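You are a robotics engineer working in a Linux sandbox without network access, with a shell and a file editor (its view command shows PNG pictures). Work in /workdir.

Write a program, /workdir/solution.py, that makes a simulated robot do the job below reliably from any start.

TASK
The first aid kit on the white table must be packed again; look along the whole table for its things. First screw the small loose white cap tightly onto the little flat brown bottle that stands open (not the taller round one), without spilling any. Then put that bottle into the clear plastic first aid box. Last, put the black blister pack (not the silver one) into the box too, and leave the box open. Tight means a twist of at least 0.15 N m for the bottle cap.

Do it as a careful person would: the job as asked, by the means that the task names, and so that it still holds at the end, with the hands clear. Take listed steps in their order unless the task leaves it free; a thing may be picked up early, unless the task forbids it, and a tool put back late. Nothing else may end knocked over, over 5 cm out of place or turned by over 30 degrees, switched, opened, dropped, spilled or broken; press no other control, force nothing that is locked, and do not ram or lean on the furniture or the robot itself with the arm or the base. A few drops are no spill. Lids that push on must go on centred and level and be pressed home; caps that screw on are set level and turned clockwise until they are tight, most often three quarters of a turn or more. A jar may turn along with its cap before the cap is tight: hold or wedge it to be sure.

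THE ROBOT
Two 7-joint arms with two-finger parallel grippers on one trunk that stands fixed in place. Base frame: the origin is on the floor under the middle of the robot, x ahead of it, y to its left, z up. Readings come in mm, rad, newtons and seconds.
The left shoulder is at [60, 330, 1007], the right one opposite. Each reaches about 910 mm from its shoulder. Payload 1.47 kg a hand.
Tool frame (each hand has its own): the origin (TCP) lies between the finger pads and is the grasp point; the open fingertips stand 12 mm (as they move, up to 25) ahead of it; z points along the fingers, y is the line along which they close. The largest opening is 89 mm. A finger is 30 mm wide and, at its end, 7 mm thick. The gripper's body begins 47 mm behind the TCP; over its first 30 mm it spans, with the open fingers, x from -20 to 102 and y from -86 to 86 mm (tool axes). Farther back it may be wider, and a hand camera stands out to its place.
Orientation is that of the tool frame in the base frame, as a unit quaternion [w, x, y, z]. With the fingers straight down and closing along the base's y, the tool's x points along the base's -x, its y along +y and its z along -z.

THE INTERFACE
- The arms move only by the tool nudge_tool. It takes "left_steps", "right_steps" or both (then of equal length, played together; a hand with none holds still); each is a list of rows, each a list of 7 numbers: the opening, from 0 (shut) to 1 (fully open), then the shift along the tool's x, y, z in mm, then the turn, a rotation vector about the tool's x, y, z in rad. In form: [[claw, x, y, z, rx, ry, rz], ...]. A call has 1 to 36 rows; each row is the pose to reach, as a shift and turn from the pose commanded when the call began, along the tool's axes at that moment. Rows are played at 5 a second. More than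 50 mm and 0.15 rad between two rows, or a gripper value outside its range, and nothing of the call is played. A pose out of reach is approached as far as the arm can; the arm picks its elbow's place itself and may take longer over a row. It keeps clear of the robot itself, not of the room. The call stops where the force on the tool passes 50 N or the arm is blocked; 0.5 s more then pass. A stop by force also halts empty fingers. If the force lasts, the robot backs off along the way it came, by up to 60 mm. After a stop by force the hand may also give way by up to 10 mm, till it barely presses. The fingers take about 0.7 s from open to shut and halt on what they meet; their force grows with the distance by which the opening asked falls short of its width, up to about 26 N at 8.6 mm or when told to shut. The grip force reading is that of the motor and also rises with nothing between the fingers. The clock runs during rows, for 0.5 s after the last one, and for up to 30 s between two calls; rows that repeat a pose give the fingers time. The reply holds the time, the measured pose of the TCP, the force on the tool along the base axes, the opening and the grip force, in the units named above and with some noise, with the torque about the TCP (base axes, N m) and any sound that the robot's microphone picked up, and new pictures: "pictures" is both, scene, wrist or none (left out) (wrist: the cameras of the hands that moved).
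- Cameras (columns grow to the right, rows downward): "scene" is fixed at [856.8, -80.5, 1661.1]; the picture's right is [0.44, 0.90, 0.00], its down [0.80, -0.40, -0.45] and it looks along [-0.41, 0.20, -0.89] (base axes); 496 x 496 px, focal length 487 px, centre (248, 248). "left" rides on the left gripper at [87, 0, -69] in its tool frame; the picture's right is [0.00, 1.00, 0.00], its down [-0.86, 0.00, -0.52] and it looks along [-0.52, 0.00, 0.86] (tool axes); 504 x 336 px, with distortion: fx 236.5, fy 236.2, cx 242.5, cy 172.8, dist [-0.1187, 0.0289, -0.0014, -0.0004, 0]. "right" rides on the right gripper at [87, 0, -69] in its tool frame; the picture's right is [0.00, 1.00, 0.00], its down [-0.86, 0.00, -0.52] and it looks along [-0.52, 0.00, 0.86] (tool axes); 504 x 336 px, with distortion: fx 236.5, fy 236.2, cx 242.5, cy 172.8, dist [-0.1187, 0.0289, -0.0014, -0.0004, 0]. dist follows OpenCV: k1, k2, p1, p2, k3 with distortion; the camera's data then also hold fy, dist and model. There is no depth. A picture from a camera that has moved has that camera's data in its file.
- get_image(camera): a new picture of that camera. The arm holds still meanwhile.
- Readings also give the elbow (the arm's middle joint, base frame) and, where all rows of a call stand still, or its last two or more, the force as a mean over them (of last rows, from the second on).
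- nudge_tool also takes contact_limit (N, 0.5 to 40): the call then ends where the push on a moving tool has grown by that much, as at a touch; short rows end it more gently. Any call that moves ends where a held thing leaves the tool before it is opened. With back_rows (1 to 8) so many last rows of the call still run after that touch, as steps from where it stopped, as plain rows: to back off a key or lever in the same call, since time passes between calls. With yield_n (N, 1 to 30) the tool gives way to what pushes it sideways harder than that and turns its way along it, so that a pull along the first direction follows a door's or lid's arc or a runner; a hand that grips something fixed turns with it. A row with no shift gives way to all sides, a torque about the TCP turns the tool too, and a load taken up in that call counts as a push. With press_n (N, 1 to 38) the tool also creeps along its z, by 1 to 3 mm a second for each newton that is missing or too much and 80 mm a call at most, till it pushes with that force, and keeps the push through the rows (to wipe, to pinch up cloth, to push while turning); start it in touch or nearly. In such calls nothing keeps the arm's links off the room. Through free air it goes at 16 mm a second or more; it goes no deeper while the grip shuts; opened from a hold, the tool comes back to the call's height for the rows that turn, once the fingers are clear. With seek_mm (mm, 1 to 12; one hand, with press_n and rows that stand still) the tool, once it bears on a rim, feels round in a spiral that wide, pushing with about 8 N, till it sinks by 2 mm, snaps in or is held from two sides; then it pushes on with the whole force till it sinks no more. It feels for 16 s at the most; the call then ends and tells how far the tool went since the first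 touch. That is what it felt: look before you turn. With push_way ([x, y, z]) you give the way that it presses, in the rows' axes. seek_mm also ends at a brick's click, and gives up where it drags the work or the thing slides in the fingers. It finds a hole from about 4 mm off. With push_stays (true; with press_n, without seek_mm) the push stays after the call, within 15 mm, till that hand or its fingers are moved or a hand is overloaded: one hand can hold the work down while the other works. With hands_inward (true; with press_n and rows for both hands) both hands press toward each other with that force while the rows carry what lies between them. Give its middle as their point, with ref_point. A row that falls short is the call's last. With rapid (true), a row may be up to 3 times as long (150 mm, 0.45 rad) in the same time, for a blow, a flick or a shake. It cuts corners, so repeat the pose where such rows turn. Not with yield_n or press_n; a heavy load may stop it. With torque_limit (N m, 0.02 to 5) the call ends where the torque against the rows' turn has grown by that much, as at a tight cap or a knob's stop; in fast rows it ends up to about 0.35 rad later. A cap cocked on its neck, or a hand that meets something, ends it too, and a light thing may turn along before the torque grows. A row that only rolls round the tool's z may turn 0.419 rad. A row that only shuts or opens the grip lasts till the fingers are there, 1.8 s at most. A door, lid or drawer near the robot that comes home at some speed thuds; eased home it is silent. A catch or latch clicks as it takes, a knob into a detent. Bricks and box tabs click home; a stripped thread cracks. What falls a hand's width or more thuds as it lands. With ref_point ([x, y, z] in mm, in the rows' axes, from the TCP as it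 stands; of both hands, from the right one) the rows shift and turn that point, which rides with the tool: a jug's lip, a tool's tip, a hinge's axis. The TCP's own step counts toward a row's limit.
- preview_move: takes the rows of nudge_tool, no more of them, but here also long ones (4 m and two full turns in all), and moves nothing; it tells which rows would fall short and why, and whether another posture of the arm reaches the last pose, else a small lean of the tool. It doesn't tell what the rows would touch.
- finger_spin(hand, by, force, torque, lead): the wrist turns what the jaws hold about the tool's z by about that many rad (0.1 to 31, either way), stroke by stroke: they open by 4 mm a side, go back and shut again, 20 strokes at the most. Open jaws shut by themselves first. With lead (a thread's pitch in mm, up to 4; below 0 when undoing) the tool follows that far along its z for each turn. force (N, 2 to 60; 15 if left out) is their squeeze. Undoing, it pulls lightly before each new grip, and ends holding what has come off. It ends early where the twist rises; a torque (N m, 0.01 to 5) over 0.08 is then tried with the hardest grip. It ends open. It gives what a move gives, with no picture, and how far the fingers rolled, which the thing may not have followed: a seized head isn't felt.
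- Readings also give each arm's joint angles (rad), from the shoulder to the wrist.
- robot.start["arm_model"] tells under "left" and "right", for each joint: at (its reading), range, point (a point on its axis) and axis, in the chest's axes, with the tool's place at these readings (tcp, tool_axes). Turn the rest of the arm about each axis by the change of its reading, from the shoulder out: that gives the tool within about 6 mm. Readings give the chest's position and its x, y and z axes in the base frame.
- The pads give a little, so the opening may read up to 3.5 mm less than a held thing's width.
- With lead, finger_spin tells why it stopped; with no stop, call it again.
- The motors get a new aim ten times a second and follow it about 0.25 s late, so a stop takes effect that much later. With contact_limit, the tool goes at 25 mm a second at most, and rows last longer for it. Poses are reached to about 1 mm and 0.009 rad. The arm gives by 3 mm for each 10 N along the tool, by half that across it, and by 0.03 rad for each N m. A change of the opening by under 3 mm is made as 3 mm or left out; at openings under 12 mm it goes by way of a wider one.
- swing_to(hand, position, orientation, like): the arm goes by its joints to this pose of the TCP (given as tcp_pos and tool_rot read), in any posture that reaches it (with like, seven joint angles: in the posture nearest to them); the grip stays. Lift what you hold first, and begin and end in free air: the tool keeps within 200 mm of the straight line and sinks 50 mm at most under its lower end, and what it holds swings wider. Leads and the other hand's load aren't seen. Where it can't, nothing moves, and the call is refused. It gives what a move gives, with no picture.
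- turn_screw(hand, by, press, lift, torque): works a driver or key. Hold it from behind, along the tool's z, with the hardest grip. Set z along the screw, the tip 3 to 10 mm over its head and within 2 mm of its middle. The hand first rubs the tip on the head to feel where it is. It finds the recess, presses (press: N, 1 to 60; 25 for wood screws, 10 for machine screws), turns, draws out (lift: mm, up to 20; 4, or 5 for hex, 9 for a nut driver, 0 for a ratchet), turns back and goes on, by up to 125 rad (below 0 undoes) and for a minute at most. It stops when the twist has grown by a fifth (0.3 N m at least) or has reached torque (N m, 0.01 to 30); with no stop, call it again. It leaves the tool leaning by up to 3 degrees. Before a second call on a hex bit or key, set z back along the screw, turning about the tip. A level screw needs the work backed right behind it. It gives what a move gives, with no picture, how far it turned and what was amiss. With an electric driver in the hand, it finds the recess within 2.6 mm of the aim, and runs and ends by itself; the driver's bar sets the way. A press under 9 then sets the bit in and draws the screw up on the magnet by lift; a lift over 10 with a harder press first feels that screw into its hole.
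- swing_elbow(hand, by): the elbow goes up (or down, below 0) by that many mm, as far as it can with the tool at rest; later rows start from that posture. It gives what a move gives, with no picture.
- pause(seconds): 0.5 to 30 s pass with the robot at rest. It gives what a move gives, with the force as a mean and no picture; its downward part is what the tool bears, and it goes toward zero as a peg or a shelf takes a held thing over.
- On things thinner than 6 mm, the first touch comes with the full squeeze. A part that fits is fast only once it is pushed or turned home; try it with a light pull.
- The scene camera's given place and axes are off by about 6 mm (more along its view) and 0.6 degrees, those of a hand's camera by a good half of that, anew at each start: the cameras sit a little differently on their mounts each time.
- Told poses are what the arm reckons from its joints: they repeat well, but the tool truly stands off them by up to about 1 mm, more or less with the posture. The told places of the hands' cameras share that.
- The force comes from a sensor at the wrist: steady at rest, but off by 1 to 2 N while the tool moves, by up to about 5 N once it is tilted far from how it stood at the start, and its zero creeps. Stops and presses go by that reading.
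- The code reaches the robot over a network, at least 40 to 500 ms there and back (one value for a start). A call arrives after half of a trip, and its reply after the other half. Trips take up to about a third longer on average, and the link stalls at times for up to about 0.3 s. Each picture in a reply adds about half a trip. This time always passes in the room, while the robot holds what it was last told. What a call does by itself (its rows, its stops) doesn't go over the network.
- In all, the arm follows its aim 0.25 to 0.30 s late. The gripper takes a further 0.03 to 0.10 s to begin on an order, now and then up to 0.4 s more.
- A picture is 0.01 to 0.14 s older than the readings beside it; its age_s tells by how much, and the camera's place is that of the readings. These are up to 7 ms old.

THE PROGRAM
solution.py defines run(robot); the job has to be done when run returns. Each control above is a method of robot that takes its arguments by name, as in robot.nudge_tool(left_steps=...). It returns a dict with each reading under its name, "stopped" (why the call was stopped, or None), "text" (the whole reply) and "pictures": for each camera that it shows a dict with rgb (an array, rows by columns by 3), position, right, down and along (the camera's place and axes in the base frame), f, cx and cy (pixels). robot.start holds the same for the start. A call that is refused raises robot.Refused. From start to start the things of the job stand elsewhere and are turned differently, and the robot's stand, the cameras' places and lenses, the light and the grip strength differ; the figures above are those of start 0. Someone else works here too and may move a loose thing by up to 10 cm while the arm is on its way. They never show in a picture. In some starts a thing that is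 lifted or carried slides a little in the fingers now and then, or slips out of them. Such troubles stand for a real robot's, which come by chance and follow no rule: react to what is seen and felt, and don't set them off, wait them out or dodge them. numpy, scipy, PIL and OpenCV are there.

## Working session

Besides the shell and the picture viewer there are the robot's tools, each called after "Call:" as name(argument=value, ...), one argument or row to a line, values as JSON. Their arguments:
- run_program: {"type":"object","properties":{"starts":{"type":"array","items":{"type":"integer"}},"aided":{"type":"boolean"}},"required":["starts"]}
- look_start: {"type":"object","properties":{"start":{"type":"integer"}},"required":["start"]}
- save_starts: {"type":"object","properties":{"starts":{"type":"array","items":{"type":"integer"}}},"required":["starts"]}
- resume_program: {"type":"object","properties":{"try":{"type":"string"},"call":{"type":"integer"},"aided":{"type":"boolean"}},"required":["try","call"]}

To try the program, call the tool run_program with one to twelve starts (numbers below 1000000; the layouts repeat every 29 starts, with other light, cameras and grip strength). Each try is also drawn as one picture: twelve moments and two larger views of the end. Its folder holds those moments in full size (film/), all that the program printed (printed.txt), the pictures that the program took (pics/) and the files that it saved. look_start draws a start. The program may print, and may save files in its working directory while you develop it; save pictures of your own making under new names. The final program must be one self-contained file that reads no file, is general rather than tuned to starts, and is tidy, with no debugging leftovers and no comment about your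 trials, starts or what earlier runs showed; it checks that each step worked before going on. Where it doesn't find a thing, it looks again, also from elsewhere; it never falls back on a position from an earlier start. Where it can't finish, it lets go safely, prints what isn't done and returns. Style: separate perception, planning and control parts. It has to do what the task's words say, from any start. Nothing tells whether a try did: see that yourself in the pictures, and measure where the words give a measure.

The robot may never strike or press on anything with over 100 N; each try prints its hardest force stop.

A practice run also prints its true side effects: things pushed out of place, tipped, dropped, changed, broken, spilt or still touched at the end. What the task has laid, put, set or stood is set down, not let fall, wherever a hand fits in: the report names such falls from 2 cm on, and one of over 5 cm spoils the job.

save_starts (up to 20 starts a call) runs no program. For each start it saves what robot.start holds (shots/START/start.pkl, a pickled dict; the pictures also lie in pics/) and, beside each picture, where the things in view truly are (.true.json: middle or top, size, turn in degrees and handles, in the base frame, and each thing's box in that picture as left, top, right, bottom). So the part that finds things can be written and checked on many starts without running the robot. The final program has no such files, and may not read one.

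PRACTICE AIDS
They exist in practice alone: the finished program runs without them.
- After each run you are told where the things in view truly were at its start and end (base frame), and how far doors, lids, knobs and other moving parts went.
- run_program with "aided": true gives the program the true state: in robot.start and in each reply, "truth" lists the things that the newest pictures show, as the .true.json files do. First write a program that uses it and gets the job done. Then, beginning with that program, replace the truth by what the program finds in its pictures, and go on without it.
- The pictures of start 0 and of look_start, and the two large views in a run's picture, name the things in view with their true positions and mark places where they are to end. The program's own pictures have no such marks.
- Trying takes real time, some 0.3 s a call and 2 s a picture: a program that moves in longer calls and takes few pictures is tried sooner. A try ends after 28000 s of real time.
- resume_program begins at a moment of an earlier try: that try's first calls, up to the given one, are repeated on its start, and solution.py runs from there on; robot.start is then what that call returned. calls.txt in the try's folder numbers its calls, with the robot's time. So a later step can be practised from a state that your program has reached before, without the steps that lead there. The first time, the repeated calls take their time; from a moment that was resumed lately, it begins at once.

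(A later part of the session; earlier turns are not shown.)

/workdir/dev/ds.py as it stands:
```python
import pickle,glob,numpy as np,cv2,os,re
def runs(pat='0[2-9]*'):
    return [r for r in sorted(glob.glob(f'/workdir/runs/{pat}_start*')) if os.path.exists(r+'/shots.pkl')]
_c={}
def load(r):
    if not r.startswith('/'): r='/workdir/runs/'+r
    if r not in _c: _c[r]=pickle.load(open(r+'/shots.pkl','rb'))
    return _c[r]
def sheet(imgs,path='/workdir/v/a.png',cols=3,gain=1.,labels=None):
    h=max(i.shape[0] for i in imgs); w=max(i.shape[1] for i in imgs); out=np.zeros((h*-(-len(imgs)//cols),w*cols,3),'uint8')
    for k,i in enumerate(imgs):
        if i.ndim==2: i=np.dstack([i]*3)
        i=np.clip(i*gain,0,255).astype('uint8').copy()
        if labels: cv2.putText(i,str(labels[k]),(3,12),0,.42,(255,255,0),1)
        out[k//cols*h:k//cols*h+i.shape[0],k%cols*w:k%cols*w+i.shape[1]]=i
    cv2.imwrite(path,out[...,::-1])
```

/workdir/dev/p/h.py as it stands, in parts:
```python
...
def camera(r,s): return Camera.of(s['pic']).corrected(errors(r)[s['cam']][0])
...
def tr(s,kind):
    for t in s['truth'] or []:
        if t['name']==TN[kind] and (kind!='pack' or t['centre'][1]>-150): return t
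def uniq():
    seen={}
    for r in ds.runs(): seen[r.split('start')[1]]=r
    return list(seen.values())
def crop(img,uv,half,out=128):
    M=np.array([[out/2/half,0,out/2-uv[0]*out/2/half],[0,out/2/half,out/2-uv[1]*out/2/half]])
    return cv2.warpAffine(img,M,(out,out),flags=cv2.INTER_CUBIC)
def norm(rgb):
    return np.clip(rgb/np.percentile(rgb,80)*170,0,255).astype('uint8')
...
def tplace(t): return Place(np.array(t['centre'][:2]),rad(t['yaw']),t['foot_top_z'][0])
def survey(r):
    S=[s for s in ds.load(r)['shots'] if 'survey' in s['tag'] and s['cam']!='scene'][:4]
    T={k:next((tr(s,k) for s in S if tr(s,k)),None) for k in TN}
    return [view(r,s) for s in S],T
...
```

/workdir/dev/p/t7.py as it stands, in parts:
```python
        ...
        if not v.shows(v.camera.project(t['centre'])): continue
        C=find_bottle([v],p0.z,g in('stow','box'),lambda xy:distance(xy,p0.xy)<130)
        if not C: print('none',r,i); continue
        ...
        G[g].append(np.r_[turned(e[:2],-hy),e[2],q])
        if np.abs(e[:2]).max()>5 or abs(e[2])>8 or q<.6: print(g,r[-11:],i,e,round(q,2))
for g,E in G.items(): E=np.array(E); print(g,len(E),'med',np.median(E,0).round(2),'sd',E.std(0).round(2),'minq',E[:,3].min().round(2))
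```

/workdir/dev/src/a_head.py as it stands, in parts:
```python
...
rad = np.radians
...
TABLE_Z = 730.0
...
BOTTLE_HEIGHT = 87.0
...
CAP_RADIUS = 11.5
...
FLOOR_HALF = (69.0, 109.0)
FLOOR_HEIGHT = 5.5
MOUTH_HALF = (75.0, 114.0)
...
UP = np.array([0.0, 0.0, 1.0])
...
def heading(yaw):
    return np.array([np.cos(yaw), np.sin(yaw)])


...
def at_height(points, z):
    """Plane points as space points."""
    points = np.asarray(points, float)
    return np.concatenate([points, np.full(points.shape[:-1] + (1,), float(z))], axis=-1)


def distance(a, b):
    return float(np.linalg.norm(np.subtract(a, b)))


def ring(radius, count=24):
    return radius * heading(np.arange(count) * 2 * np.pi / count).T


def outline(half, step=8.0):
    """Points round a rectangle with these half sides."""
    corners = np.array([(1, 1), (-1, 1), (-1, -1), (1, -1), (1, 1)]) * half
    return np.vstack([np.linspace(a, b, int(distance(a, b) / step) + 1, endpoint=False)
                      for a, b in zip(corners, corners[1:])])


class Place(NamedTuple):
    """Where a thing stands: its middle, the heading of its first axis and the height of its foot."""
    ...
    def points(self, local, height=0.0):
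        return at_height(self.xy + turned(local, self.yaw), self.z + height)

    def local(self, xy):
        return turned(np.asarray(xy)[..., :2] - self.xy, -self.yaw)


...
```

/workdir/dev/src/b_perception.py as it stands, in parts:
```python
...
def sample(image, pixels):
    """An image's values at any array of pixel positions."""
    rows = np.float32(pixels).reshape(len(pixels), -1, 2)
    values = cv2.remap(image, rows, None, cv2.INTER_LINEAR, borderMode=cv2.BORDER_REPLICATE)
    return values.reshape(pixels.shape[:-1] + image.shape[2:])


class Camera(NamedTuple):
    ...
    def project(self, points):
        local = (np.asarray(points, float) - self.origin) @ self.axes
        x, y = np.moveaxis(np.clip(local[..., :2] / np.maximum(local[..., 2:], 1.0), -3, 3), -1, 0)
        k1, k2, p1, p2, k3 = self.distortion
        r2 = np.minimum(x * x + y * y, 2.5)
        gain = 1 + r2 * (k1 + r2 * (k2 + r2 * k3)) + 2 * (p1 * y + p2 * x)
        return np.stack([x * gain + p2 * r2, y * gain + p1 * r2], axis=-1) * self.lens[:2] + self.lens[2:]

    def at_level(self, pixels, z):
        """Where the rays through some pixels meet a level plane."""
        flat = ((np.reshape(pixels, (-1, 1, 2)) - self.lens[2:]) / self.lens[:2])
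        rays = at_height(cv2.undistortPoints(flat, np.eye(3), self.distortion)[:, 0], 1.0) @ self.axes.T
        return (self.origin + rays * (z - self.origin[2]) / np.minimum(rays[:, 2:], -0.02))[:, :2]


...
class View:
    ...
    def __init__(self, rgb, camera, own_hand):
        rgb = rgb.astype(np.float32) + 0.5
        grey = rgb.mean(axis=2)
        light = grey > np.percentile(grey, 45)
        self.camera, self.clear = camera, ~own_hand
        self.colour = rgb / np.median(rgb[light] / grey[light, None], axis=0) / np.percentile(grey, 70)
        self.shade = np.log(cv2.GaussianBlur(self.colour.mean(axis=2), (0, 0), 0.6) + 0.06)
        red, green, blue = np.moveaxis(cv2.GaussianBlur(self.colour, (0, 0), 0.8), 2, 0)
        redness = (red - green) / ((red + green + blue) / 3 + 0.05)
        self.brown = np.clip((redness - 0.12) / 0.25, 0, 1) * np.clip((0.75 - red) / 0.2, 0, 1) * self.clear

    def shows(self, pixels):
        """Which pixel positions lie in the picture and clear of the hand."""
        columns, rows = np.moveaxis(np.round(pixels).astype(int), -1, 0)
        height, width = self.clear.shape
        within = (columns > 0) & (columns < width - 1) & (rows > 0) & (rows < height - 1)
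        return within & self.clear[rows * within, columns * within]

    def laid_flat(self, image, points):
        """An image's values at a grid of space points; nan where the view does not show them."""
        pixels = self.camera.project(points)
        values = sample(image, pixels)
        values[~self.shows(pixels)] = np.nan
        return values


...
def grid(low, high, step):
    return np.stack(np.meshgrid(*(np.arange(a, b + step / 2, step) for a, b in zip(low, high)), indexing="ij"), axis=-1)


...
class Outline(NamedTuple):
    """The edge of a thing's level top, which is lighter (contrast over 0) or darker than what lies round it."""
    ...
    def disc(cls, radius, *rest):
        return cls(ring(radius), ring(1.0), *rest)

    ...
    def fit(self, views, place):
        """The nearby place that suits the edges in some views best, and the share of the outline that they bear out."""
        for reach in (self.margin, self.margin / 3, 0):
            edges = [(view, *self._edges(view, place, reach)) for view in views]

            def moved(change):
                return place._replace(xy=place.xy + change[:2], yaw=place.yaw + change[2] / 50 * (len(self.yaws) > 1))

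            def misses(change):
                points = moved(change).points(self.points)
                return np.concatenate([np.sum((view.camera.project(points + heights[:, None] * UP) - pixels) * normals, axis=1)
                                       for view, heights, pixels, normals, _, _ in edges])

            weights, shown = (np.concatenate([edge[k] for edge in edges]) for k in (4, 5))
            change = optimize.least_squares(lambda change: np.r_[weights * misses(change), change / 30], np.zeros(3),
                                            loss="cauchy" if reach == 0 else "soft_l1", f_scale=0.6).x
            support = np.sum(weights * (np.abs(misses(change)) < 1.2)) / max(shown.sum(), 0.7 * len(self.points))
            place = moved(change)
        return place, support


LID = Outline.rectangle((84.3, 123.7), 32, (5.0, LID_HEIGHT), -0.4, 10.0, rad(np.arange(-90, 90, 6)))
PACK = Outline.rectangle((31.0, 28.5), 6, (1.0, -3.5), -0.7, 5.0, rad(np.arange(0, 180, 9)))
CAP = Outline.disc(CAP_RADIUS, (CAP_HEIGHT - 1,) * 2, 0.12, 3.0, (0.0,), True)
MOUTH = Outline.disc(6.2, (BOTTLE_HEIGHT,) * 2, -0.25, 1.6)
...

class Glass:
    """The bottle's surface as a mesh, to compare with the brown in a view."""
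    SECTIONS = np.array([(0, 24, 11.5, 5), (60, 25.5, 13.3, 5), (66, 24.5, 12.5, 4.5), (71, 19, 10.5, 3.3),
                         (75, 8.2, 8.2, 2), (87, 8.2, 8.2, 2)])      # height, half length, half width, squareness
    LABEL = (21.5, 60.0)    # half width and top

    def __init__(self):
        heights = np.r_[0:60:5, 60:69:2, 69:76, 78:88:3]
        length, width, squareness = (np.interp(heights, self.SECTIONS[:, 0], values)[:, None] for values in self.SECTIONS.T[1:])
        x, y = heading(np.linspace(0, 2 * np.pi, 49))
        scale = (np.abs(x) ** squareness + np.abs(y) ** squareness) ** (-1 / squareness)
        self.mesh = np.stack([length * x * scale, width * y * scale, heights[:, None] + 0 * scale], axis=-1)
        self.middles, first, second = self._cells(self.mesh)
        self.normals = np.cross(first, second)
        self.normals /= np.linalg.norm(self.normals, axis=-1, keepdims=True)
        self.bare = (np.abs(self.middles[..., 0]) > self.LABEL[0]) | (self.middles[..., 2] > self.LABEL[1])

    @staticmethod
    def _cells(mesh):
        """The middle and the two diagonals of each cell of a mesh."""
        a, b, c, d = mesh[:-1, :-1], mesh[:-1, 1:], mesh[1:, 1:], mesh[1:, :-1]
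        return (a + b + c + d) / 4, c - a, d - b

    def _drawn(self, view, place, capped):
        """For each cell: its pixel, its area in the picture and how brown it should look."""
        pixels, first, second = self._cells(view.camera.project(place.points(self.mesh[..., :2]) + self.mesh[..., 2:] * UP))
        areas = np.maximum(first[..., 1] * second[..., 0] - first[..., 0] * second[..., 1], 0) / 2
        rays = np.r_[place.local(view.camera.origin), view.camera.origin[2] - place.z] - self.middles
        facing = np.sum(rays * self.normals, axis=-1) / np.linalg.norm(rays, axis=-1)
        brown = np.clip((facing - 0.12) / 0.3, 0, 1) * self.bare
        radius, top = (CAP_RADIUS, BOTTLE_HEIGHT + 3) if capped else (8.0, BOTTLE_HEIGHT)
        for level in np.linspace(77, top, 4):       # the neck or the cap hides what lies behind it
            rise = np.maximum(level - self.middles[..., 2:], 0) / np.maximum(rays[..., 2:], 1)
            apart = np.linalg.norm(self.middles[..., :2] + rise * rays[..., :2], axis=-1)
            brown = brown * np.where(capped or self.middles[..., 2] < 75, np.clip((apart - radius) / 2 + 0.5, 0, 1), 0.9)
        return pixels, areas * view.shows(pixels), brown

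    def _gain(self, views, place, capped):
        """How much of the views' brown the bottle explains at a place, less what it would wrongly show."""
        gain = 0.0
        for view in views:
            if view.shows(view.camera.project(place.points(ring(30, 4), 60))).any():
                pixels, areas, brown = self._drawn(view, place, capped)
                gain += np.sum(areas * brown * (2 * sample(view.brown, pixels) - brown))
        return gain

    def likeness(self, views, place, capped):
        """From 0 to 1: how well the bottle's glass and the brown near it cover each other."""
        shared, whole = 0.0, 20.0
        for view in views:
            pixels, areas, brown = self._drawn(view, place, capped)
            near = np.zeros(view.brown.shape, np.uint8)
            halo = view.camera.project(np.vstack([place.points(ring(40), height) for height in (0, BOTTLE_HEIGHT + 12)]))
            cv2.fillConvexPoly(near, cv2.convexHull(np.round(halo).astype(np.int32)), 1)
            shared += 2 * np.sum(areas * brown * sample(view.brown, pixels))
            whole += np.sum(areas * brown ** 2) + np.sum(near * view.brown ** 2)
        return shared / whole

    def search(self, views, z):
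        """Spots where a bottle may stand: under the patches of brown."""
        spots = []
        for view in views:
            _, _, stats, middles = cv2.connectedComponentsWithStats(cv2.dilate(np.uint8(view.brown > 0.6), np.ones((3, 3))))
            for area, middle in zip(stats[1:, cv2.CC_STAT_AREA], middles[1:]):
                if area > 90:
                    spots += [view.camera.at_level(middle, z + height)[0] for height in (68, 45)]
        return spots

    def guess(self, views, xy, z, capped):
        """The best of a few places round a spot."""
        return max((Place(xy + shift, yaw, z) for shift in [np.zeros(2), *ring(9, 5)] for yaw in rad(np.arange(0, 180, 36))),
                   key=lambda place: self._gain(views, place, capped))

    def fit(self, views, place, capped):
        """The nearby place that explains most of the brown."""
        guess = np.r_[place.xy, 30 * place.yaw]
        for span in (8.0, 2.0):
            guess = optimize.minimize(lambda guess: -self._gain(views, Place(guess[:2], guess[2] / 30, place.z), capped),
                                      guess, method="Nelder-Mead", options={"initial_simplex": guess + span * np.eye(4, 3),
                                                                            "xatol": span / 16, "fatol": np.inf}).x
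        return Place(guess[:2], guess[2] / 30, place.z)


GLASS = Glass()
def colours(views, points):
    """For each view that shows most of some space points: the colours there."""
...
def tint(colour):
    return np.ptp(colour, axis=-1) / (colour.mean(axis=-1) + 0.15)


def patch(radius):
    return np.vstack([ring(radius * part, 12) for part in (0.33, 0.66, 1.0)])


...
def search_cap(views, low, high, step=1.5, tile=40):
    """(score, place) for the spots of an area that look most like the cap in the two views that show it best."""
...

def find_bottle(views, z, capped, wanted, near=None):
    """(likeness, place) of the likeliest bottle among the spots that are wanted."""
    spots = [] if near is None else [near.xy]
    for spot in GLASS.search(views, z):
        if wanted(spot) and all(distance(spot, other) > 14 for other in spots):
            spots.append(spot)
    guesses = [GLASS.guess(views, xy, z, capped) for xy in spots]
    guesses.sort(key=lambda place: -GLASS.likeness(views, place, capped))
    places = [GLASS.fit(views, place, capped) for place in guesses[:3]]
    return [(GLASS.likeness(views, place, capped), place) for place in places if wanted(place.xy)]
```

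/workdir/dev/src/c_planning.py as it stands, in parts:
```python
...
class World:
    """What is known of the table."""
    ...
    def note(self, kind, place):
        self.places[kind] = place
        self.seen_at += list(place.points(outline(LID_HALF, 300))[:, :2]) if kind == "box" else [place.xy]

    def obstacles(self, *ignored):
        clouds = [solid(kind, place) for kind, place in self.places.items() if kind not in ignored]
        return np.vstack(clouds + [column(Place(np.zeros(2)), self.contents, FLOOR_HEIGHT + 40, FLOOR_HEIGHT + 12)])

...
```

View /workdir/v/a.png

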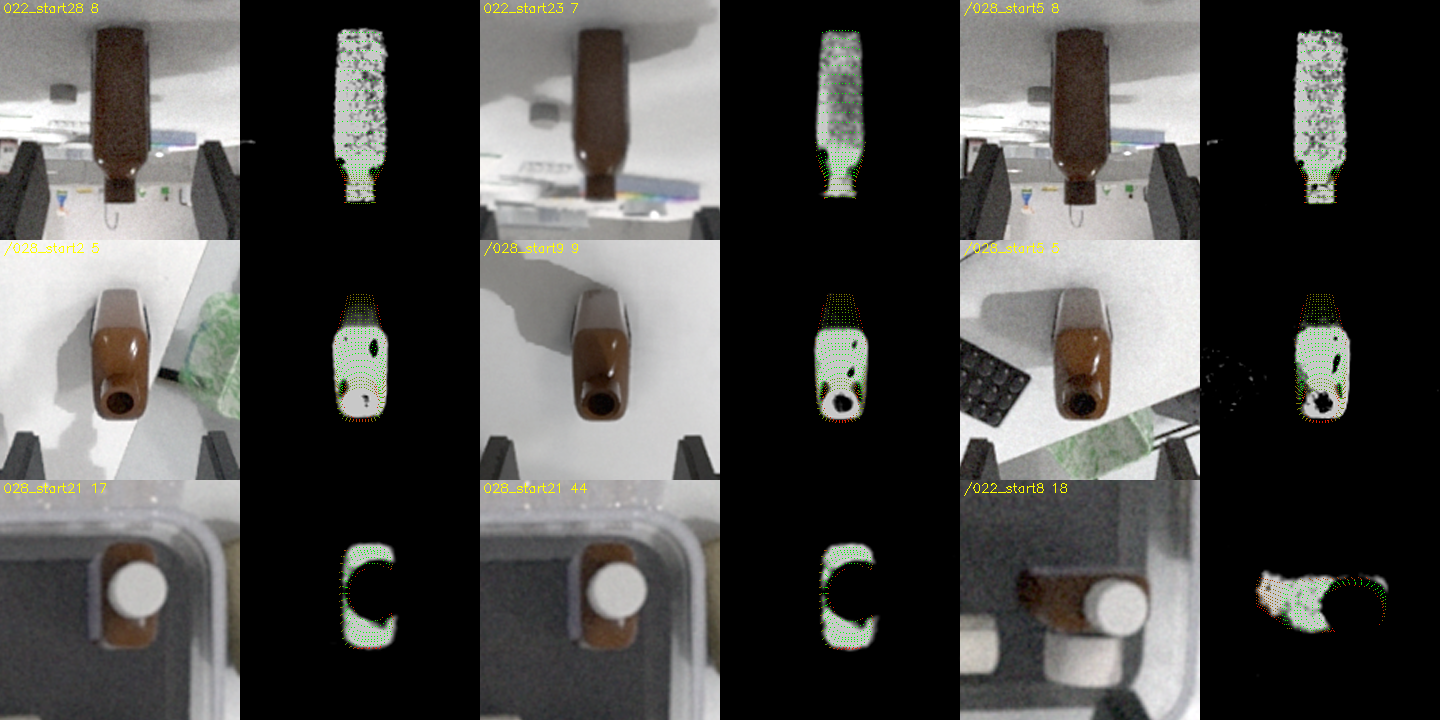

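```bash
cd /workdir/dev && python3 - <<'E'
s=open('src/b_perception.py').read()
s=s.replace("cv2.GaussianBlur(self.colour, (0, 0), 0.8)","cv2.GaussianBlur(self.colour, (0, 0), 0.9)")
s=s.replace("np.clip((redness - 0.12) / 0.25, 0, 1) * np.clip((0.75 - red) / 0.2, 0, 1)","np.clip((redness - 0.12) / 0.2, 0, 1) * np.clip((0.37 - green) / 0.1, 0, 1)")
i=s.index('class Glass:'); j=s.index('\n\nGLASS = ')
s=s[:i]+'''class Glass:
    """The bottle's surface as a mesh, to compare with the brown in a view."""
    # Cross sections from the foot to the middle of the mouth: cells up to it, height, half sides and squareness.
    SECTIONS = np.array([(0, 0, 24, 11.5, 5), (12, 60, 25.5, 13.3, 5), (15, 66, 24.5, 12.5, 4.5), (20, 71, 19, 10.5, 3.3),
                         (25, 75, 8.2, 8.2, 2), (29, 87, 8.2, 8.2, 2), (30, 87, 6.2, 6.2, 2), (32, 87, 0.5, 0.5, 2)])
    LABEL = (21.5, 60.0)    # half width and top

    def __init__(self):
        cells, *columns = self.SECTIONS.T
        height, length, width, squareness = (np.interp(np.arange(cells[-1] + 1), cells, values)[:, None] for values in columns)
        x, y = heading(np.linspace(0, 2 * np.pi, 49))
        scale = (np.abs(x) ** squareness + np.abs(y) ** squareness) ** (-1 / squareness)
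        self.mesh = np.stack(np.broadcast_arrays(length * x * scale, width * y * scale, height), axis=-1)
        self.middles, first, second = self._cells(self.mesh)
        self.normals = np.cross(first, second)
        self.normals /= np.linalg.norm(self.normals, axis=-1, keepdims=True)
        self.bare = (np.abs(self.middles[..., 0]) > self.LABEL[0]) | (self.middles[..., 2] > self.LABEL[1])
        self.neck, self.mouth = self.middles[..., 2] > 75, np.linalg.norm(self.middles[..., :2], axis=-1) < 6

    @staticmethod
    def _cells(mesh):
        """The middle and the two diagonals of each cell of a mesh."""
        a, b, c, d = mesh[:-1, :-1], mesh[:-1, 1:], mesh[1:, 1:], mesh[1:, :-1]
        return (a + b + c + d) / 4, c - a, d - b

    def _compare(self, view, place, capped):
        """In pixels: the brown that a bottle at a place explains, and the brown that it should show and does not."""
        if not view.shows(view.camera.project(place.points(ring(30, 4), 60))).any():
            return 0.0, 0.0
        pixels, first, second = self._cells(view.camera.project(place.points(self.mesh[..., :2]) + self.mesh[..., 2:] * UP))
        areas = np.maximum(first[..., 1] * second[..., 0] - first[..., 0] * second[..., 1], 0) / 2 * view.shows(pixels)
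        rays = np.r_[place.local(view.camera.origin), view.camera.origin[2] - place.z] - self.middles
        radius, top = (CAP_RADIUS, BOTTLE_HEIGHT + 3) if capped else (8.2, BOTTLE_HEIGHT)
        rises = np.maximum(np.linspace(76, top, 4)[:, None, None] - self.middles[..., 2], 0) / np.maximum(rays[..., 2], 1)
        apart = np.linalg.norm(self.middles[..., :2] + rises[..., None] * rays[..., :2], axis=-1).min(axis=0)
        areas = areas * np.where(self.neck, not capped, self.bare * np.clip((apart - radius) / 2 + 0.5, 0, 1))
        # Glass that is seen at a glance mirrors its surroundings, and need not look brown.
        facing = np.sum(rays * self.normals, axis=-1) / np.linalg.norm(rays, axis=-1)
        sure = np.clip((facing - np.where(self.middles[..., 2] < 64, 0.4, 0.1)) / 0.25, 0.05, 1) * ~self.mouth
        brown = sample(view.brown, pixels)
        return np.sum(areas * brown ** 2), np.sum(areas * sure * (1 - brown) ** 2)

    def _gain(self, views, place, capped):
        return sum(np.subtract(*self._compare(view, place, capped)) for view in views)

    def likeness(self, views, place, capped):
        """From 0 to 1: how well the bottle's glass and the brown near it cover each other."""
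        shared, whole = 0.0, 30.0
        for view in views:
            explained, missing = self._compare(view, place, capped)
            near = np.zeros(view.brown.shape, np.uint8)
            halo = view.camera.project(np.vstack([place.points(ring(38), height) for height in (0, BOTTLE_HEIGHT + 12)]))
            cv2.fillConvexPoly(near, cv2.convexHull(np.round(halo).astype(np.int32)), 1)
            shared += explained
            whole += missing + max(explained, np.sum(near * view.brown ** 2))
        return shared / whole

    def search(self, views, z):
        """Spots where a bottle may stand: under the patches of brown, or of brown on both sides of a cap."""
        for view, reach in product(views, (3, 21)):
            joined = cv2.dilate(cv2.erode(np.uint8(view.brown > 0.5), np.ones((2, 2))), np.ones((reach, reach)))
            _, _, stats, middles = cv2.connectedComponentsWithStats(joined)
            for middle in middles[1:][stats[1:, cv2.CC_STAT_AREA] > (reach + 7) ** 2]:
                yield from (view.camera.at_level(middle, z + height)[0] for height in (68, 45))

    def guess(self, views, xy, z, capped):
        """The best of a few places round a spot."""
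        return max((Place(xy + shift, yaw, z) for shift in [np.zeros(2), *ring(9, 5)] for yaw in rad(np.arange(0, 180, 36))),
                   key=lambda place: self._gain(views, place, capped))

    def fit(self, views, place, capped):
        """The nearby place that explains most of the brown."""
        guess = np.r_[place.xy, 30 * place.yaw]
        for span in (8.0, 3.0):
            guess = optimize.minimize(lambda guess: -self._gain(views, Place(guess[:2], guess[2] / 30, place.z), capped),
                                      guess, method="Nelder-Mead", options={"initial_simplex": guess + span * np.eye(4, 3),
                                                                            "xatol": span / 16, "fatol": np.inf}).x
        return Place(guess[:2], guess[2] / 30, place.z)
'''+s[j:]
s=s.replace('''    spots = [] if near is None else [near.xy]
''','''    spots = []
''').replace('''    places = [GLASS.fit(views, place, capped) for place in guesses[:3]]''','''    places = [GLASS.fit(views, place, capped) for place in guesses[:3] + [near] * (near is not None)]''')
open('src/b_perception.py','w').write(s)
E
cd p; sed -i 's/lambda xy:distance(xy,p0.xy)<130)/lambda xy:distance(xy,p0.xy)<130,p0._replace(xy=p0.xy+(3,-2),yaw=p0.yaw+.07) if g=="hold" else None)/; s/abs(e\[2\])>8 or q<.6/abs(e[2])>8 or q<.55/' t7.py; time python3 t7.py
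```

```text
_start0 [ 0.6  0.4 -0.3] 0.88 | [ 0.6  0.4 -0.2] 0.88 | [ -74.3 -421.2   49.8] 0.19 1.2
_start4 [-0.7 -0.4 -1.1] 0.80 | [-0.8 -0.5 -1. ] 0.80 | [-0.8 -0.3 -0.8] 0.80 1.1
_start1 [ 1.6 -0.6 -1.7] 0.80 | [ 1.6 -0.8 -2. ] 0.80 | [ 1.5 -0.2 -2.2] 0.80 1.4
start10 [0.6 1.2 5.3] 0.79 | [0.7 1.2 5.1] 0.79 | [0.7 1.2 5.1] 0.79 1.3
start16 [ 0.8  1.8 -1.2] 0.84 | [ 0.9  1.6 -1.3] 0.84 | [ 0.8  1.7 -1.5] 0.84 1.8
_start2 [ 2.  -0.  -0.1] 0.85 | [ 2.  -0.1 -0.2] 0.85 | [ 1.9 -0.2  0.4] 0.85 1.1
start20 [0.5 0.  3.3] 0.80 | [ 0.5 -0.   3.6] 0.80 | [ 0.5 -0.1  3.7] 0.80 1.2
start21 [-0.6  1.   0.6] 0.81 | [-0.5  1.   0.7] 0.81 | [-0.6  0.7  0.6] 0.81 1.2
start23 [ 3.  -0.5  1.9] 0.74 | [ 3.1 -0.7  2.6] 0.74 | [ 3.1 -0.6  2.1] 0.74 1.2
start28 [-0.7 -0.6 -0.7] 0.81 | [ -60.3 -234.2   88.3] 0.19 | [ -59.6 -234.2   87. ] 0.19 1.0
_start3 [ 2.5 -1.1 -0. ] 0.86 | [ 2.4 -1.1 -0.4] 0.86 | [ 2.5 -1.1 -0.3] 0.86 1.4
_start5 [ 3.4 -0.2 -0.8] 0.84 | [ 3.4 -0.3 -0.7] 0.84 | [ 3.4 -0.3 -0.9] 0.84 1.2
_start8 [ 0.7 -1.8  2.9] 0.81 | [ 0.9 -1.9  2.5] 0.81 | [ 0.8 -1.8  2.9] 0.81 1.5
hold 022_start23 7 [ 3.6 -6.   1.8] 0.84
stow 022_start23 14 [-1.1 -4.4 24.3] 0.67
box 022_start23 18 [ -1.8   1.7 -12.4] 0.76
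stow 022_start28 14 [-1.6 -4.6 25.3] 0.71
stow /022_start3 14 [-1.  -4.3 24.4] 0.71
box /022_start3 18 [ -0.6   1.7 -10.9] 0.81
box /022_start8 18 [ -1.2   0.7 -15.2] 0.79
box /022_start8 28 [ -0.3   1.  -10.8] 0.77
hold /028_start5 7 [-4.3  7.6  0.5] 0.9
shift 36 med [ 1.68  0.35 -0.2   0.89] sd [0.65 0.73 1.14 0.03] minq 0.82
hold 32 med [-1.39 -0.05  1.1   0.87] sd [3.23 0.79 1.14 0.03] minq 0.79
stow 32 med [ 1.47 -0.19  0.5   0.86] sd [0.67 1.51 7.14 0.07] minq 0.67
box 54 med [ 1.2   0.05 -0.15  0.79] sd [0.97 1.23 3.43 0.03] minq 0.71
real	0m48.486s
user	0m43.792s
sys	0m0.688s
```

```bash
cd /workdir/dev && cat > p/t8.py <<'E'
from h import *
ims=[];lab=[]
def show(r,i,capped):
    s=ds.load(r)['shots'][i]; r='/workdir/runs/'+r; v=view(r,s); t=tr(s,'bottle'); p0=tplace(t)
    uv=v.camera.project(t['centre']); h=236*65/distance(t['centre'],v.camera.origin); k=120/h
    a=crop(np.clip(v.colour**.7*200,0,255).astype('uint8'),uv,h,240); b=crop((np.dstack([v.brown]*3)*200).astype('uint8'),uv,h,240)
    q,p=max(find_bottle([v],p0.z,capped,lambda xy:distance(xy,p0.xy)<130),key=lambda c:c[0])
    for pl,col in((p0,(0,255,0)),(p,(255,0,0))):
      for row in (0,12,20,29):
        for q in v.camera.project(pl.points(GLASS.mesh[row,:,:2],GLASS.mesh[row,0,2])): cv2.circle(b,tuple(np.round((q-uv)*k+120).astype(int).tolist()),0,col,-1)
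    ims.extend([a,b]); lab.extend([r[-11:]+f' {i} {GLASS.likeness([v],p0,capped):.2f} {GLASS.likeness([v],p,capped):.2f}',''])
for x in(('022_start23',14,1),('022_start3',14,1),('022_start8',18,1),('022_start23',7,0),('028_start5',7,0),('028_start2',14,1)): show(x[0],x[1],bool(x[2]))
ds.sheet(ims,cols=6,labels=lab)
E
cd p; python3 t8.py
```

```text
(no output)
```

View /workdir/v/a.png

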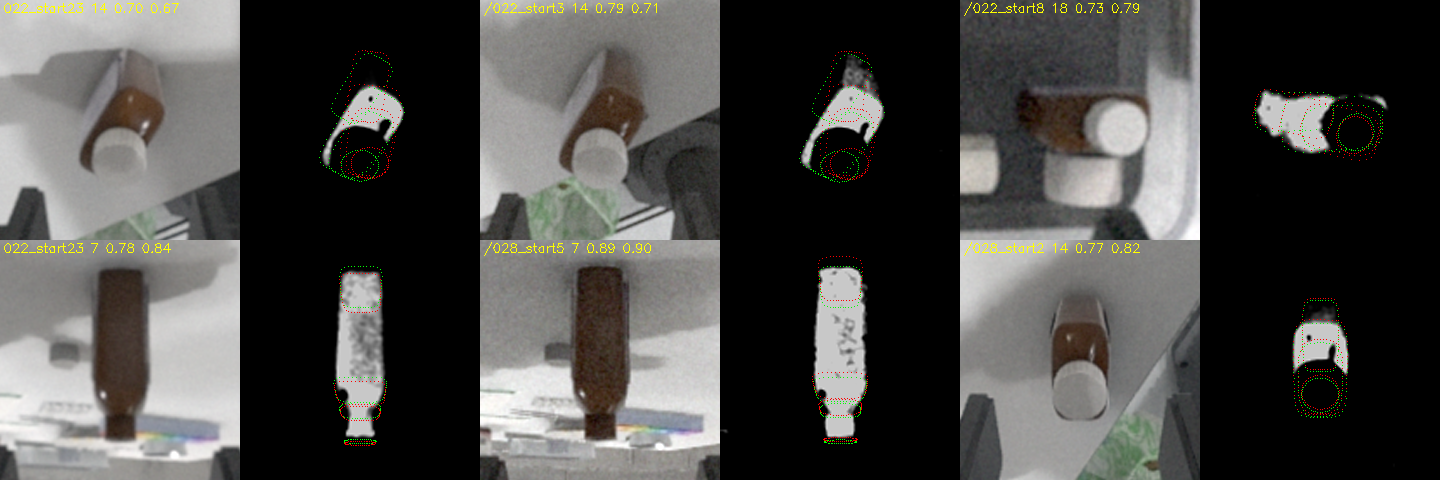

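```bash
cd /workdir/dev && cat > p/t9.py <<'E'
from h import *
D=[]
for r in ds.runs():
    for i,s in enumerate(ds.load(r)['shots']):
        t=s['cam']!='scene' and tr(s,'bottle'); tag=s['tag']
        if not t or t['tilt']>3: continue
        g='hold' if 'hold_bottle/reach' in tag else 'shift' if 'hold_bottle/transfer' in tag else 'stow' if 'stow_bottle/transfer' in tag else 'box' if 'inspect_box' in tag and t['foot_top_z'][0]>733 else None
        if not g or (g=='box' and i%2): continue
        v=view(r,s); p0=tplace(t)
        if v.shows(v.camera.project(t['centre'])): D.append((g,v,p0,g in('stow','box'),(distance(t['centre'],v.camera.origin)/236)**2))
S0=Glass.SECTIONS.copy(); idx=[(0,1),(0,2),(0,3),(0,4),(1,2),(1,3),(1,4),(2,1),(2,2),(2,3),(2,4),(3,1),(3,2),(3,3),(3,4),(4,1),(4,2)]
def make(x):
    S=S0.copy()
    for (a,b),d in zip(idx,x): S[a,b]+=d
    S[4:6,2:4]=S[4,2]; Glass.SECTIONS=S; return Glass()
def f(x):
    G=make(x); return -np.mean([G._gain([v],p,c)*k for g,v,p,c,k in D])+.3*np.sum(x**2)
x=np.zeros(len(idx)); best=f(x); print(best)
for step in(1,1,.5,.5,.25):
    for k in range(len(x)):
        for sg in(1,-1):
            while True:
                y=x.copy(); y[k]+=sg*step; fy=f(y)
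                if fy<best: x,best=y,fy
                else: break
print(best); make(x); print(Glass.SECTIONS)
# cap on the bottle: height of its top
for h in(87,89,91,93):
    O=Outline.disc(11.5,(h,h),.15,3.,(0.,),True); E=[]
    for g,v,p,c,k in D:
        if c:
            q,sup=O.fit([v],p); u=p.xy-v.camera.origin[:2]; E.append((np.dot(q.xy-p.xy,u/np.linalg.norm(u)),sup,g=='box'))
    E=np.array(E); print(h,[(np.median(E[m,:2],0).round(2),E[m,0].std().round(2)) for m in(E[:,2]==0,E[:,2]==1)])
E
cd p; time python3 t9.py
```

```text
-904.685885550697
-940.0732391326508
[[ 0.    1.25 24.25 12.5   4.75]
 [12.   60.   25.5  13.3   5.25]
 [15.   63.25 24.5  12.5   5.  ]
 [20.   70.   20.5   8.5   3.8 ]
 [25.   73.5   7.7   7.7   2.  ]
 [29.   87.    7.7   7.7   2.  ]
 [30.   87.    6.2   6.2   2.  ]
 [32.   87.    0.5   0.5   2.  ]]
87 [(array([0.84, 0.83]), np.float64(2.59)), (array([-0.11,  0.62]), np.float64(1.71))]
89 [(array([-0.38,  0.79]), np.float64(1.41)), (array([-0.22,  0.75]), np.float64(1.47))]
91 [(array([-1.62,  0.75]), np.float64(0.83)), (array([-0.34,  0.92]), np.float64(1.08))]
93 [(array([-3.05,  0.72]), np.float64(0.93)), (array([-0.84,  0.96]), np.float64(1.33))]
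real	0m24.525s
user	0m22.921s
sys	0m0.859s
```

```bash
cd /workdir/dev && python3 - <<'E'
s=open('src/b_perception.py').read()
i=s.index('    SECTIONS = '); j=s.index('    LABEL = ')
s=s[:i]+'''    SECTIONS = np.array([(0, 1, 24.2, 12.5, 5), (12, 60, 25.5, 13.3, 5), (15, 63.5, 24.5, 12.5, 5), (20, 70, 20.5, 8.5, 3.8),
                         (25, 73.5, 7.7, 7.7, 2), (29, 87, 7.7, 7.7, 2), (30, 87, 6.2, 6.2, 2), (32, 87, 0.5, 0.5, 2)])
'''+s[j:]
s=s.replace("self.middles[..., 2] > 75,","self.middles[..., 2] > 73.5,").replace("self.middles[..., 2] < 64, 0.4","self.middles[..., 2] < 62, 0.4").replace("(CAP_RADIUS, BOTTLE_HEIGHT + 3) if capped","(CAP_RADIUS, BOTTLE_HEIGHT + 2) if capped").replace("np.linspace(76, top, 4)","np.linspace(75, top, 4)")
open('src/b_perception.py','w').write(s)
E
cd p; sed -i 's/ if g=="hold" else None)/)/' t7.py; time python3 t7.py | cut -c1-50,200- | tail -n +14;  python3 t7.py | tail -4
```

```text
shift 36 med [0.61 0.32 0.05 0.89] sd [0.64 0.83 1
hold 32 med [-0.25 -0.15  1.3   0.91] sd [2.52 0.7
stow 32 med [ 0.82 -0.2  -0.2   0.87] sd [0.68 0.7
box 54 med [ 1.2  -0.5  -0.1   0.79] sd [0.78 1.15
shift 36 med [0.61 0.32 0.05 0.89] sd [0.64 0.83 1.16 0.03] minq 0.83
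hold 32 med [-0.25 -0.15  1.3   0.91] sd [2.52 0.75 0.94 0.04] minq 0.8
stow 32 med [ 0.82 -0.2  -0.2   0.87] sd [0.68 0.78 1.42 0.05] minq 0.76
box 54 med [ 1.2  -0.5  -0.1   0.79] sd [0.78 1.15 0.85 0.04] minq 0.71
real	0m49.281s
user	0m48.023s
sys	0m0.639s
```

```bash
cd /workdir/dev && cat > p/t10.py <<'E'
from h import *
ims=[];lab=[]
for r in uniq():
    S=[s for s in ds.load(r)['shots'] if 'inspect_box' in s['tag'] and tr(s,'box')]
    if not S or len(ims)>=24: continue
    s=S[-1 if len(ims)%2 else 0]; v=view(r,s); b=tplace(tr(s,'box'))._replace(z=730.)
    G=grid((-80,-120),(80,120),1.)[::-1,::-1]
    c=v.laid_flat(cv2.GaussianBlur(v.colour,(0,0),1.),b.points(G,5.5)); ins=np.all(np.abs(G)<(60,100),axis=2)
    L=np.log(c+.03); d=L-np.nanmedian(L[ins],0); lum=d.mean(2); ch=d[...,0]-(d[...,1]+d[...,2])/2
    f=lambda x,k:np.nan_to_num(np.clip(128+x*k,0,255)).astype('uint8')
    ims+=[np.nan_to_num(np.clip(c**.6*220,0,255)).astype('uint8'),f(lum,250),f(ch,500)]; lab+=[r[-11:],'','']
ds.sheet(ims,cols=6,labels=lab)
E
cd p; python3 t10.py
```

```text
(no output)
```

View /workdir/v/a.png

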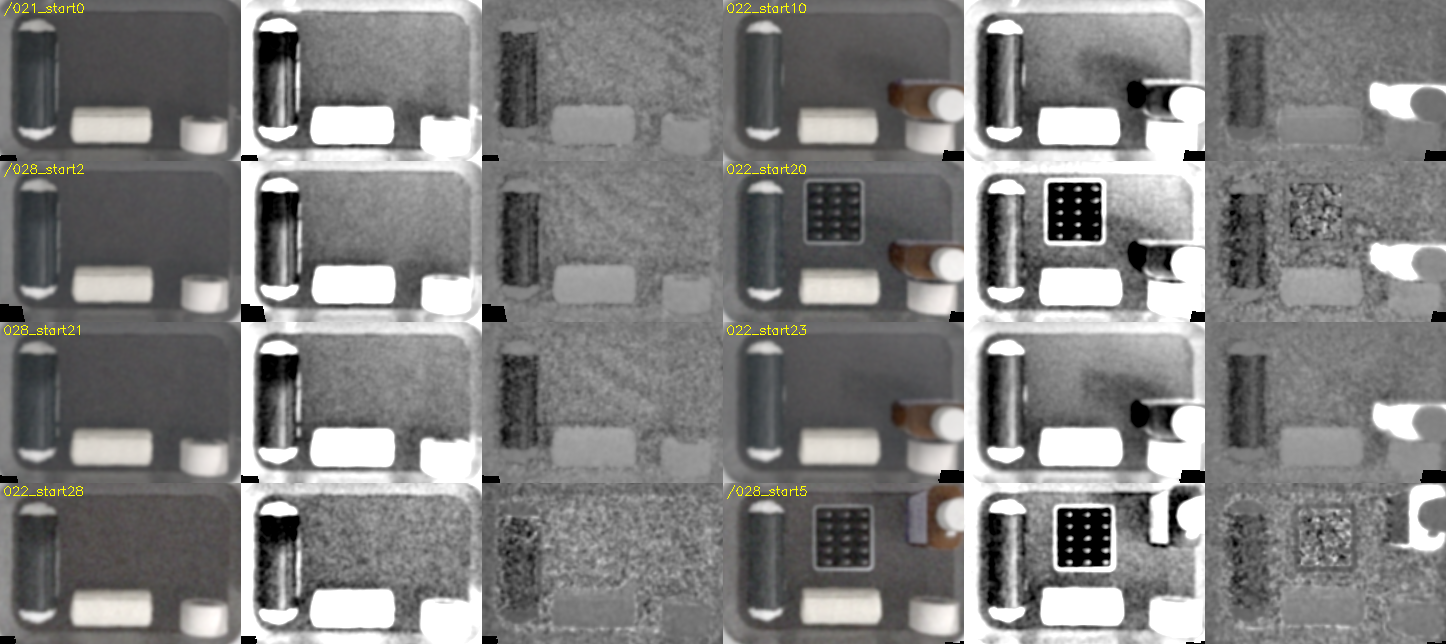

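```bash
cd /workdir/dev && python3 - <<'E'
s=open('src/b_perception.py').read()
i=s.index('def find_bottle(')
s=s[:i]+'''# ---- the things of the job ----

class Area(NamedTuple):
    """Where a thing is looked for: a rectangle, either on the box's floor or outside the box."""
    low: np.ndarray
    high: np.ndarray
    box: Place = None
    inside: bool = False

    @classmethod
    def round(cls, xy, radius, box=None, inside=False):
        return cls(xy - radius, xy + radius, box, inside)

    @property
    def z(self):
        return TABLE_Z + FLOOR_HEIGHT * self.inside

    def holds(self, xy):
        in_box = self.box is not None and np.all(np.abs(self.box.local(xy)) < MOUTH_HALF)
        return np.all(self.low <= xy) and np.all(xy <= self.high) and in_box == self.inside


def best_of(rated, least):
    score, place = max(rated, key=lambda pair: pair[0], default=(0, None))
    return place if score > least else None


def find_box(views, area, near=None):
    place = best_of(LID.search(views, area.low, area.high, TABLE_Z), 0.66)
    return place and best_of([LID.fit(views, place)], 0.4)


def find_pack(views, area, near=None):
    """The pack is the one black square of its size; the silver pack is light."""
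    guesses = [place for _, place in PACK.search(views, area.low, area.high, area.z) if area.holds(place.xy)]
    rated = []
    for guess in guesses[:4] + [near] * (near is not None):
        support, place = max((PACK.fit(views, guess._replace(yaw=guess.yaw + turn)) for turn in (0, np.pi / 2)),
                             key=lambda pair: pair[0])
        greys = [np.median(colour.mean(axis=1)) for colour in colours(views, place.points(patch(26), 2))]
        if greys and min(greys) < 0.17 and area.holds(place.xy):
            rated.append((support, place))
    return best_of(rated, 0.55)


def find_cap(views, area, near=None):
    place = best_of([(score, place) for score, place in search_cap(views, area.low, area.high) if area.holds(place.xy)], 0.6)
    return place and CAP.fit(views, place)[1]


def confirm_cap(views, place):
    """From close by the cap lies in the hand's shadow, and only its rim shows that it is still there."""
    support, seen = CAP.fit(views, place)
    return support > 0.55 and distance(seen.xy, place.xy) < 3


def find_bottle(views, area, near=None, capped=False):
    spots = []
    for spot in GLASS.search(views, area.z):
        if area.holds(spot) and all(distance(spot, other) > 14 for other in spots):
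            spots.append(spot)
    guesses = sorted((GLASS.guess(views, xy, area.z, capped) for xy in spots),
                     key=lambda place: -GLASS.likeness(views, place, capped))[:2]
    guesses += [guess._replace(yaw=guess.yaw + turn) for guess in guesses[:1] for turn in rad([-30, 30])]
    places = [GLASS.fit(views, guess, capped) for guess in guesses + [near] * (near is not None)]
    return best_of([(GLASS.likeness(views, place, capped), place) for place in places if area.holds(place.xy)], 0.55)


def find_neck(view, bottle):
    """The middle of the open bottle's mouth, which shows as a black disc in the brown."""
    guess = best_of(MOUTH.search([view], bottle.xy - 10, bottle.xy + 10, bottle.z), 0.4)
    place = guess and best_of([MOUTH.fit([view], guess)], 0.5)
    return place and place.xy


def wears_cap(views, bottle):
    """Whether the bottle's top is white rather than black."""
    greys = [np.median(colour) for colour in colours(views, bottle.points(patch(5), BOTTLE_HEIGHT + 1))]
    return bool(greys) and np.median(greys) > 0.3


# ---- what else is there ----

def taken_spots(spots, verdicts, least_width):
    """The spots that no view shows as free (0) and some view as taken (1), without specks; nan is for not seen."""
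    taken = np.fmin.reduce(verdicts) > 0.5
    taken = ndimage.binary_opening(ndimage.binary_closing(taken, iterations=2), np.ones((least_width,) * 2))
    return spots[taken & ((np.indices(taken.shape).sum(axis=0) % 4 == 0) | ~ndimage.binary_erosion(taken))][:, :2]


def box_contents(views, box, known):
    """The spots of the box's floor that are taken by other things than the known ones, given as point clouds."""
    spots, verdicts = box.points(grid(-np.array(FLOOR_HALF), FLOOR_HALF, 2.0), FLOOR_HEIGHT + 14), []
    for view in views:
        def filled(points, margin=0):
            mask = np.zeros(view.clear.shape, np.uint8)
            cv2.fillConvexPoly(mask, cv2.convexHull(np.round(view.camera.project(points)).astype(np.int32)), 1)
            return cv2.dilate(mask, np.ones((2 * margin + 1,) * 2)) > 0

        floor = filled(box.points(outline(np.subtract(FLOOR_HALF, 5)), FLOOR_HEIGHT)) & view.clear
        for cloud in known:
            floor &= ~filled(cloud, 4)
        if floor.sum() > 1000:
            shade = view.shade - np.median(view.shade[floor])
            red, green, blue = np.moveaxis(np.log(cv2.GaussianBlur(view.colour, (0, 0), 2.0) + 0.03), 2, 0)
            warmth = red - (green + blue) / 2
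            other = (shade > 0.55) | (shade < -0.45) | ((np.abs(warmth - np.median(warmth[floor])) > 0.07) & (shade < 0.2))
            verdicts.append(view.laid_flat(np.where(floor, other, np.nan).astype(np.float32), spots))
    return taken_spots(spots, verdicts, 3) if verdicts else np.zeros((0, 2))


def table_clutter(views, area, edge, known):
    """The spots of the table where coloured or black things lie, other than the known ones, given as a point cloud."""
    spots, verdicts = at_height(grid(area.low, area.high, 4.0), TABLE_Z + 12), []
    for view in views:
        colour = cv2.GaussianBlur(view.colour, (0, 0), 1.2)
        verdicts.append(view.laid_flat(np.float32((tint(colour) > 0.2) | (colour.mean(axis=2) < 0.22)), spots))
    spots = taken_spots(spots, verdicts, 3)
    apart = cKDTree(known[:, :2]).query(spots)[0] > 14
    return spots[apart & (edge.local(spots)[:, 0] > 12) & np.array([area.holds(spot) for spot in spots], bool)]


def table_edge(views, things, step=2.0):
    """The table's front edge, facing inward: the straight line before some things that two views agree on."""
    low, high = np.min(things, axis=0), np.max(things, axis=0)
    origin, spots = np.array([low[0], (low[1] + high[1]) / 2]), grid((-330, -300), (-8, 300), step)
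    rated = []
    for yaw in rad(np.arange(-8, 8.1, 0.5)):
        lines = []
        for view in views:
            shade = view.laid_flat(view.shade, Place(origin, yaw).points(spots))
            across = ndimage.convolve1d(np.gradient(shade, axis=0), np.ones(7) / 7, axis=1)
            strength = np.clip(np.abs(across) / 0.025, 0, 1)
            line = np.nansum(strength, axis=1) / np.maximum(np.sum(strength == strength, axis=1), 200 / step)
            lines.append(ndimage.maximum_filter1d(line - ndimage.median_filter(line, 15), 3))
        agreed = ndimage.uniform_filter1d(np.sort(lines, axis=0)[-2], 3)
        rated.append((agreed.max(), Place(Place(origin, yaw).points((spots[agreed.argmax(), 0, 0], 0))[:2], yaw)))
    return rated
'''
s=s.replace('''"""The nearby place that suits the edges in some views best, and the share of the outline that they bear out."""''','''"""The share of the outline that the views bear out at the nearby place that suits them best, and that place."""''').replace("        return place, support\n","        return support, place\n")
open('src/b_perception.py','w').write(s)
E
cat > p/t11.py <<'E'
from h import *
ims=[];lab=[]
for r in uniq()[:-1]:
    V,T=survey(r); t0=time.time(); box=tplace(T['box'])._replace(z=730.)
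    W=World()
    for k in T: W.note(k,tplace(T[k])._replace(z=730.))
    R=sorted(table_edge(V,W.seen_at),key=lambda p:-p[0]); q,e=R[0]
    print(r[-7:],box.xy,round(q,2),box.local(e.xy).round(1),np.degrees(e.yaw),round(time.time()-t0,1),[round(a,2) for a,b in R if abs(b.local(e.xy)[0])>8][:1])
    A=Area(np.array([280.,-600]),np.array([950.,520]),box); e=Place(box.points((-234,0))[:2],box.yaw)
    C=table_clutter(V,A,e,W.obstacles())
    if len(ims)<6:
        G=at_height(grid(A.low,A.high,2.),742); im=np.nanmean([v.laid_flat(v.colour,G) for v in V],0); im=np.nan_to_num(im*170).clip(0,255).astype('uint8')
        for p in C: i,j=((p-A.low)/2).astype(int); im[i:i+2,j:j+2]=(255,0,0)
        ims.append(im[::-1,::-1]); lab.append(r[-8:])
ds.sheet(ims,cols=3,labels=lab)
E
cd p; python3 t11.py 2>&1 | grep -v -i 'warn\|G=at_h'
```

```text
_start0 [736. 211.] 0.62 [-233.7  -92.9] -0.5 0.5 [np.float64(0.23)]
_start4 [636. 211.] 0.33 [-235.2  -65.4] -0.5 0.5 [np.float64(0.18)]
_start1 [686. 261.] 0.52 [-230.3  -74.8] -0.5 0.5 [np.float64(0.16)]
start10 [786. 261.] 0.63 [-231.9  -48. ] 0.0 0.6 [np.float64(0.15)]
start16 [786. 211.] 0.65 [-234.7  -94.3] 0.5 0.5 [np.float64(0.15)]
_start2 [736. 211.] 0.45 [-232.9  -51.7] 0.5 0.4 [np.float64(0.16)]
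start20 [736. 261.] 0.66 [-233.1  -61.4] 0.0 0.5 [np.float64(0.16)]
start21 [736. 211.] 0.66 [-232.7  -93.1] -0.5 0.5 [np.float64(0.24)]
start23 [736. 211.] 0.58 [-229.8  -99.5] 0.0 0.5 [np.float64(0.16)]
start28 [686. 211.] 0.49 [-234.3 -127.4] 0.0 0.5 [np.float64(0.2)]
_start3 [736. 211.] 0.5 [-231.3  -71.5] 0.0 0.5 [np.float64(0.17)]
_start5 [686. 211.] 0.47 [-230.7  -93.2] -0.5 0.5 [np.float64(0.17)]
_start8 [786. 211.] 0.54 [-233.9  -48.9] 0.0 0.5 [np.float64(0.29)]
```

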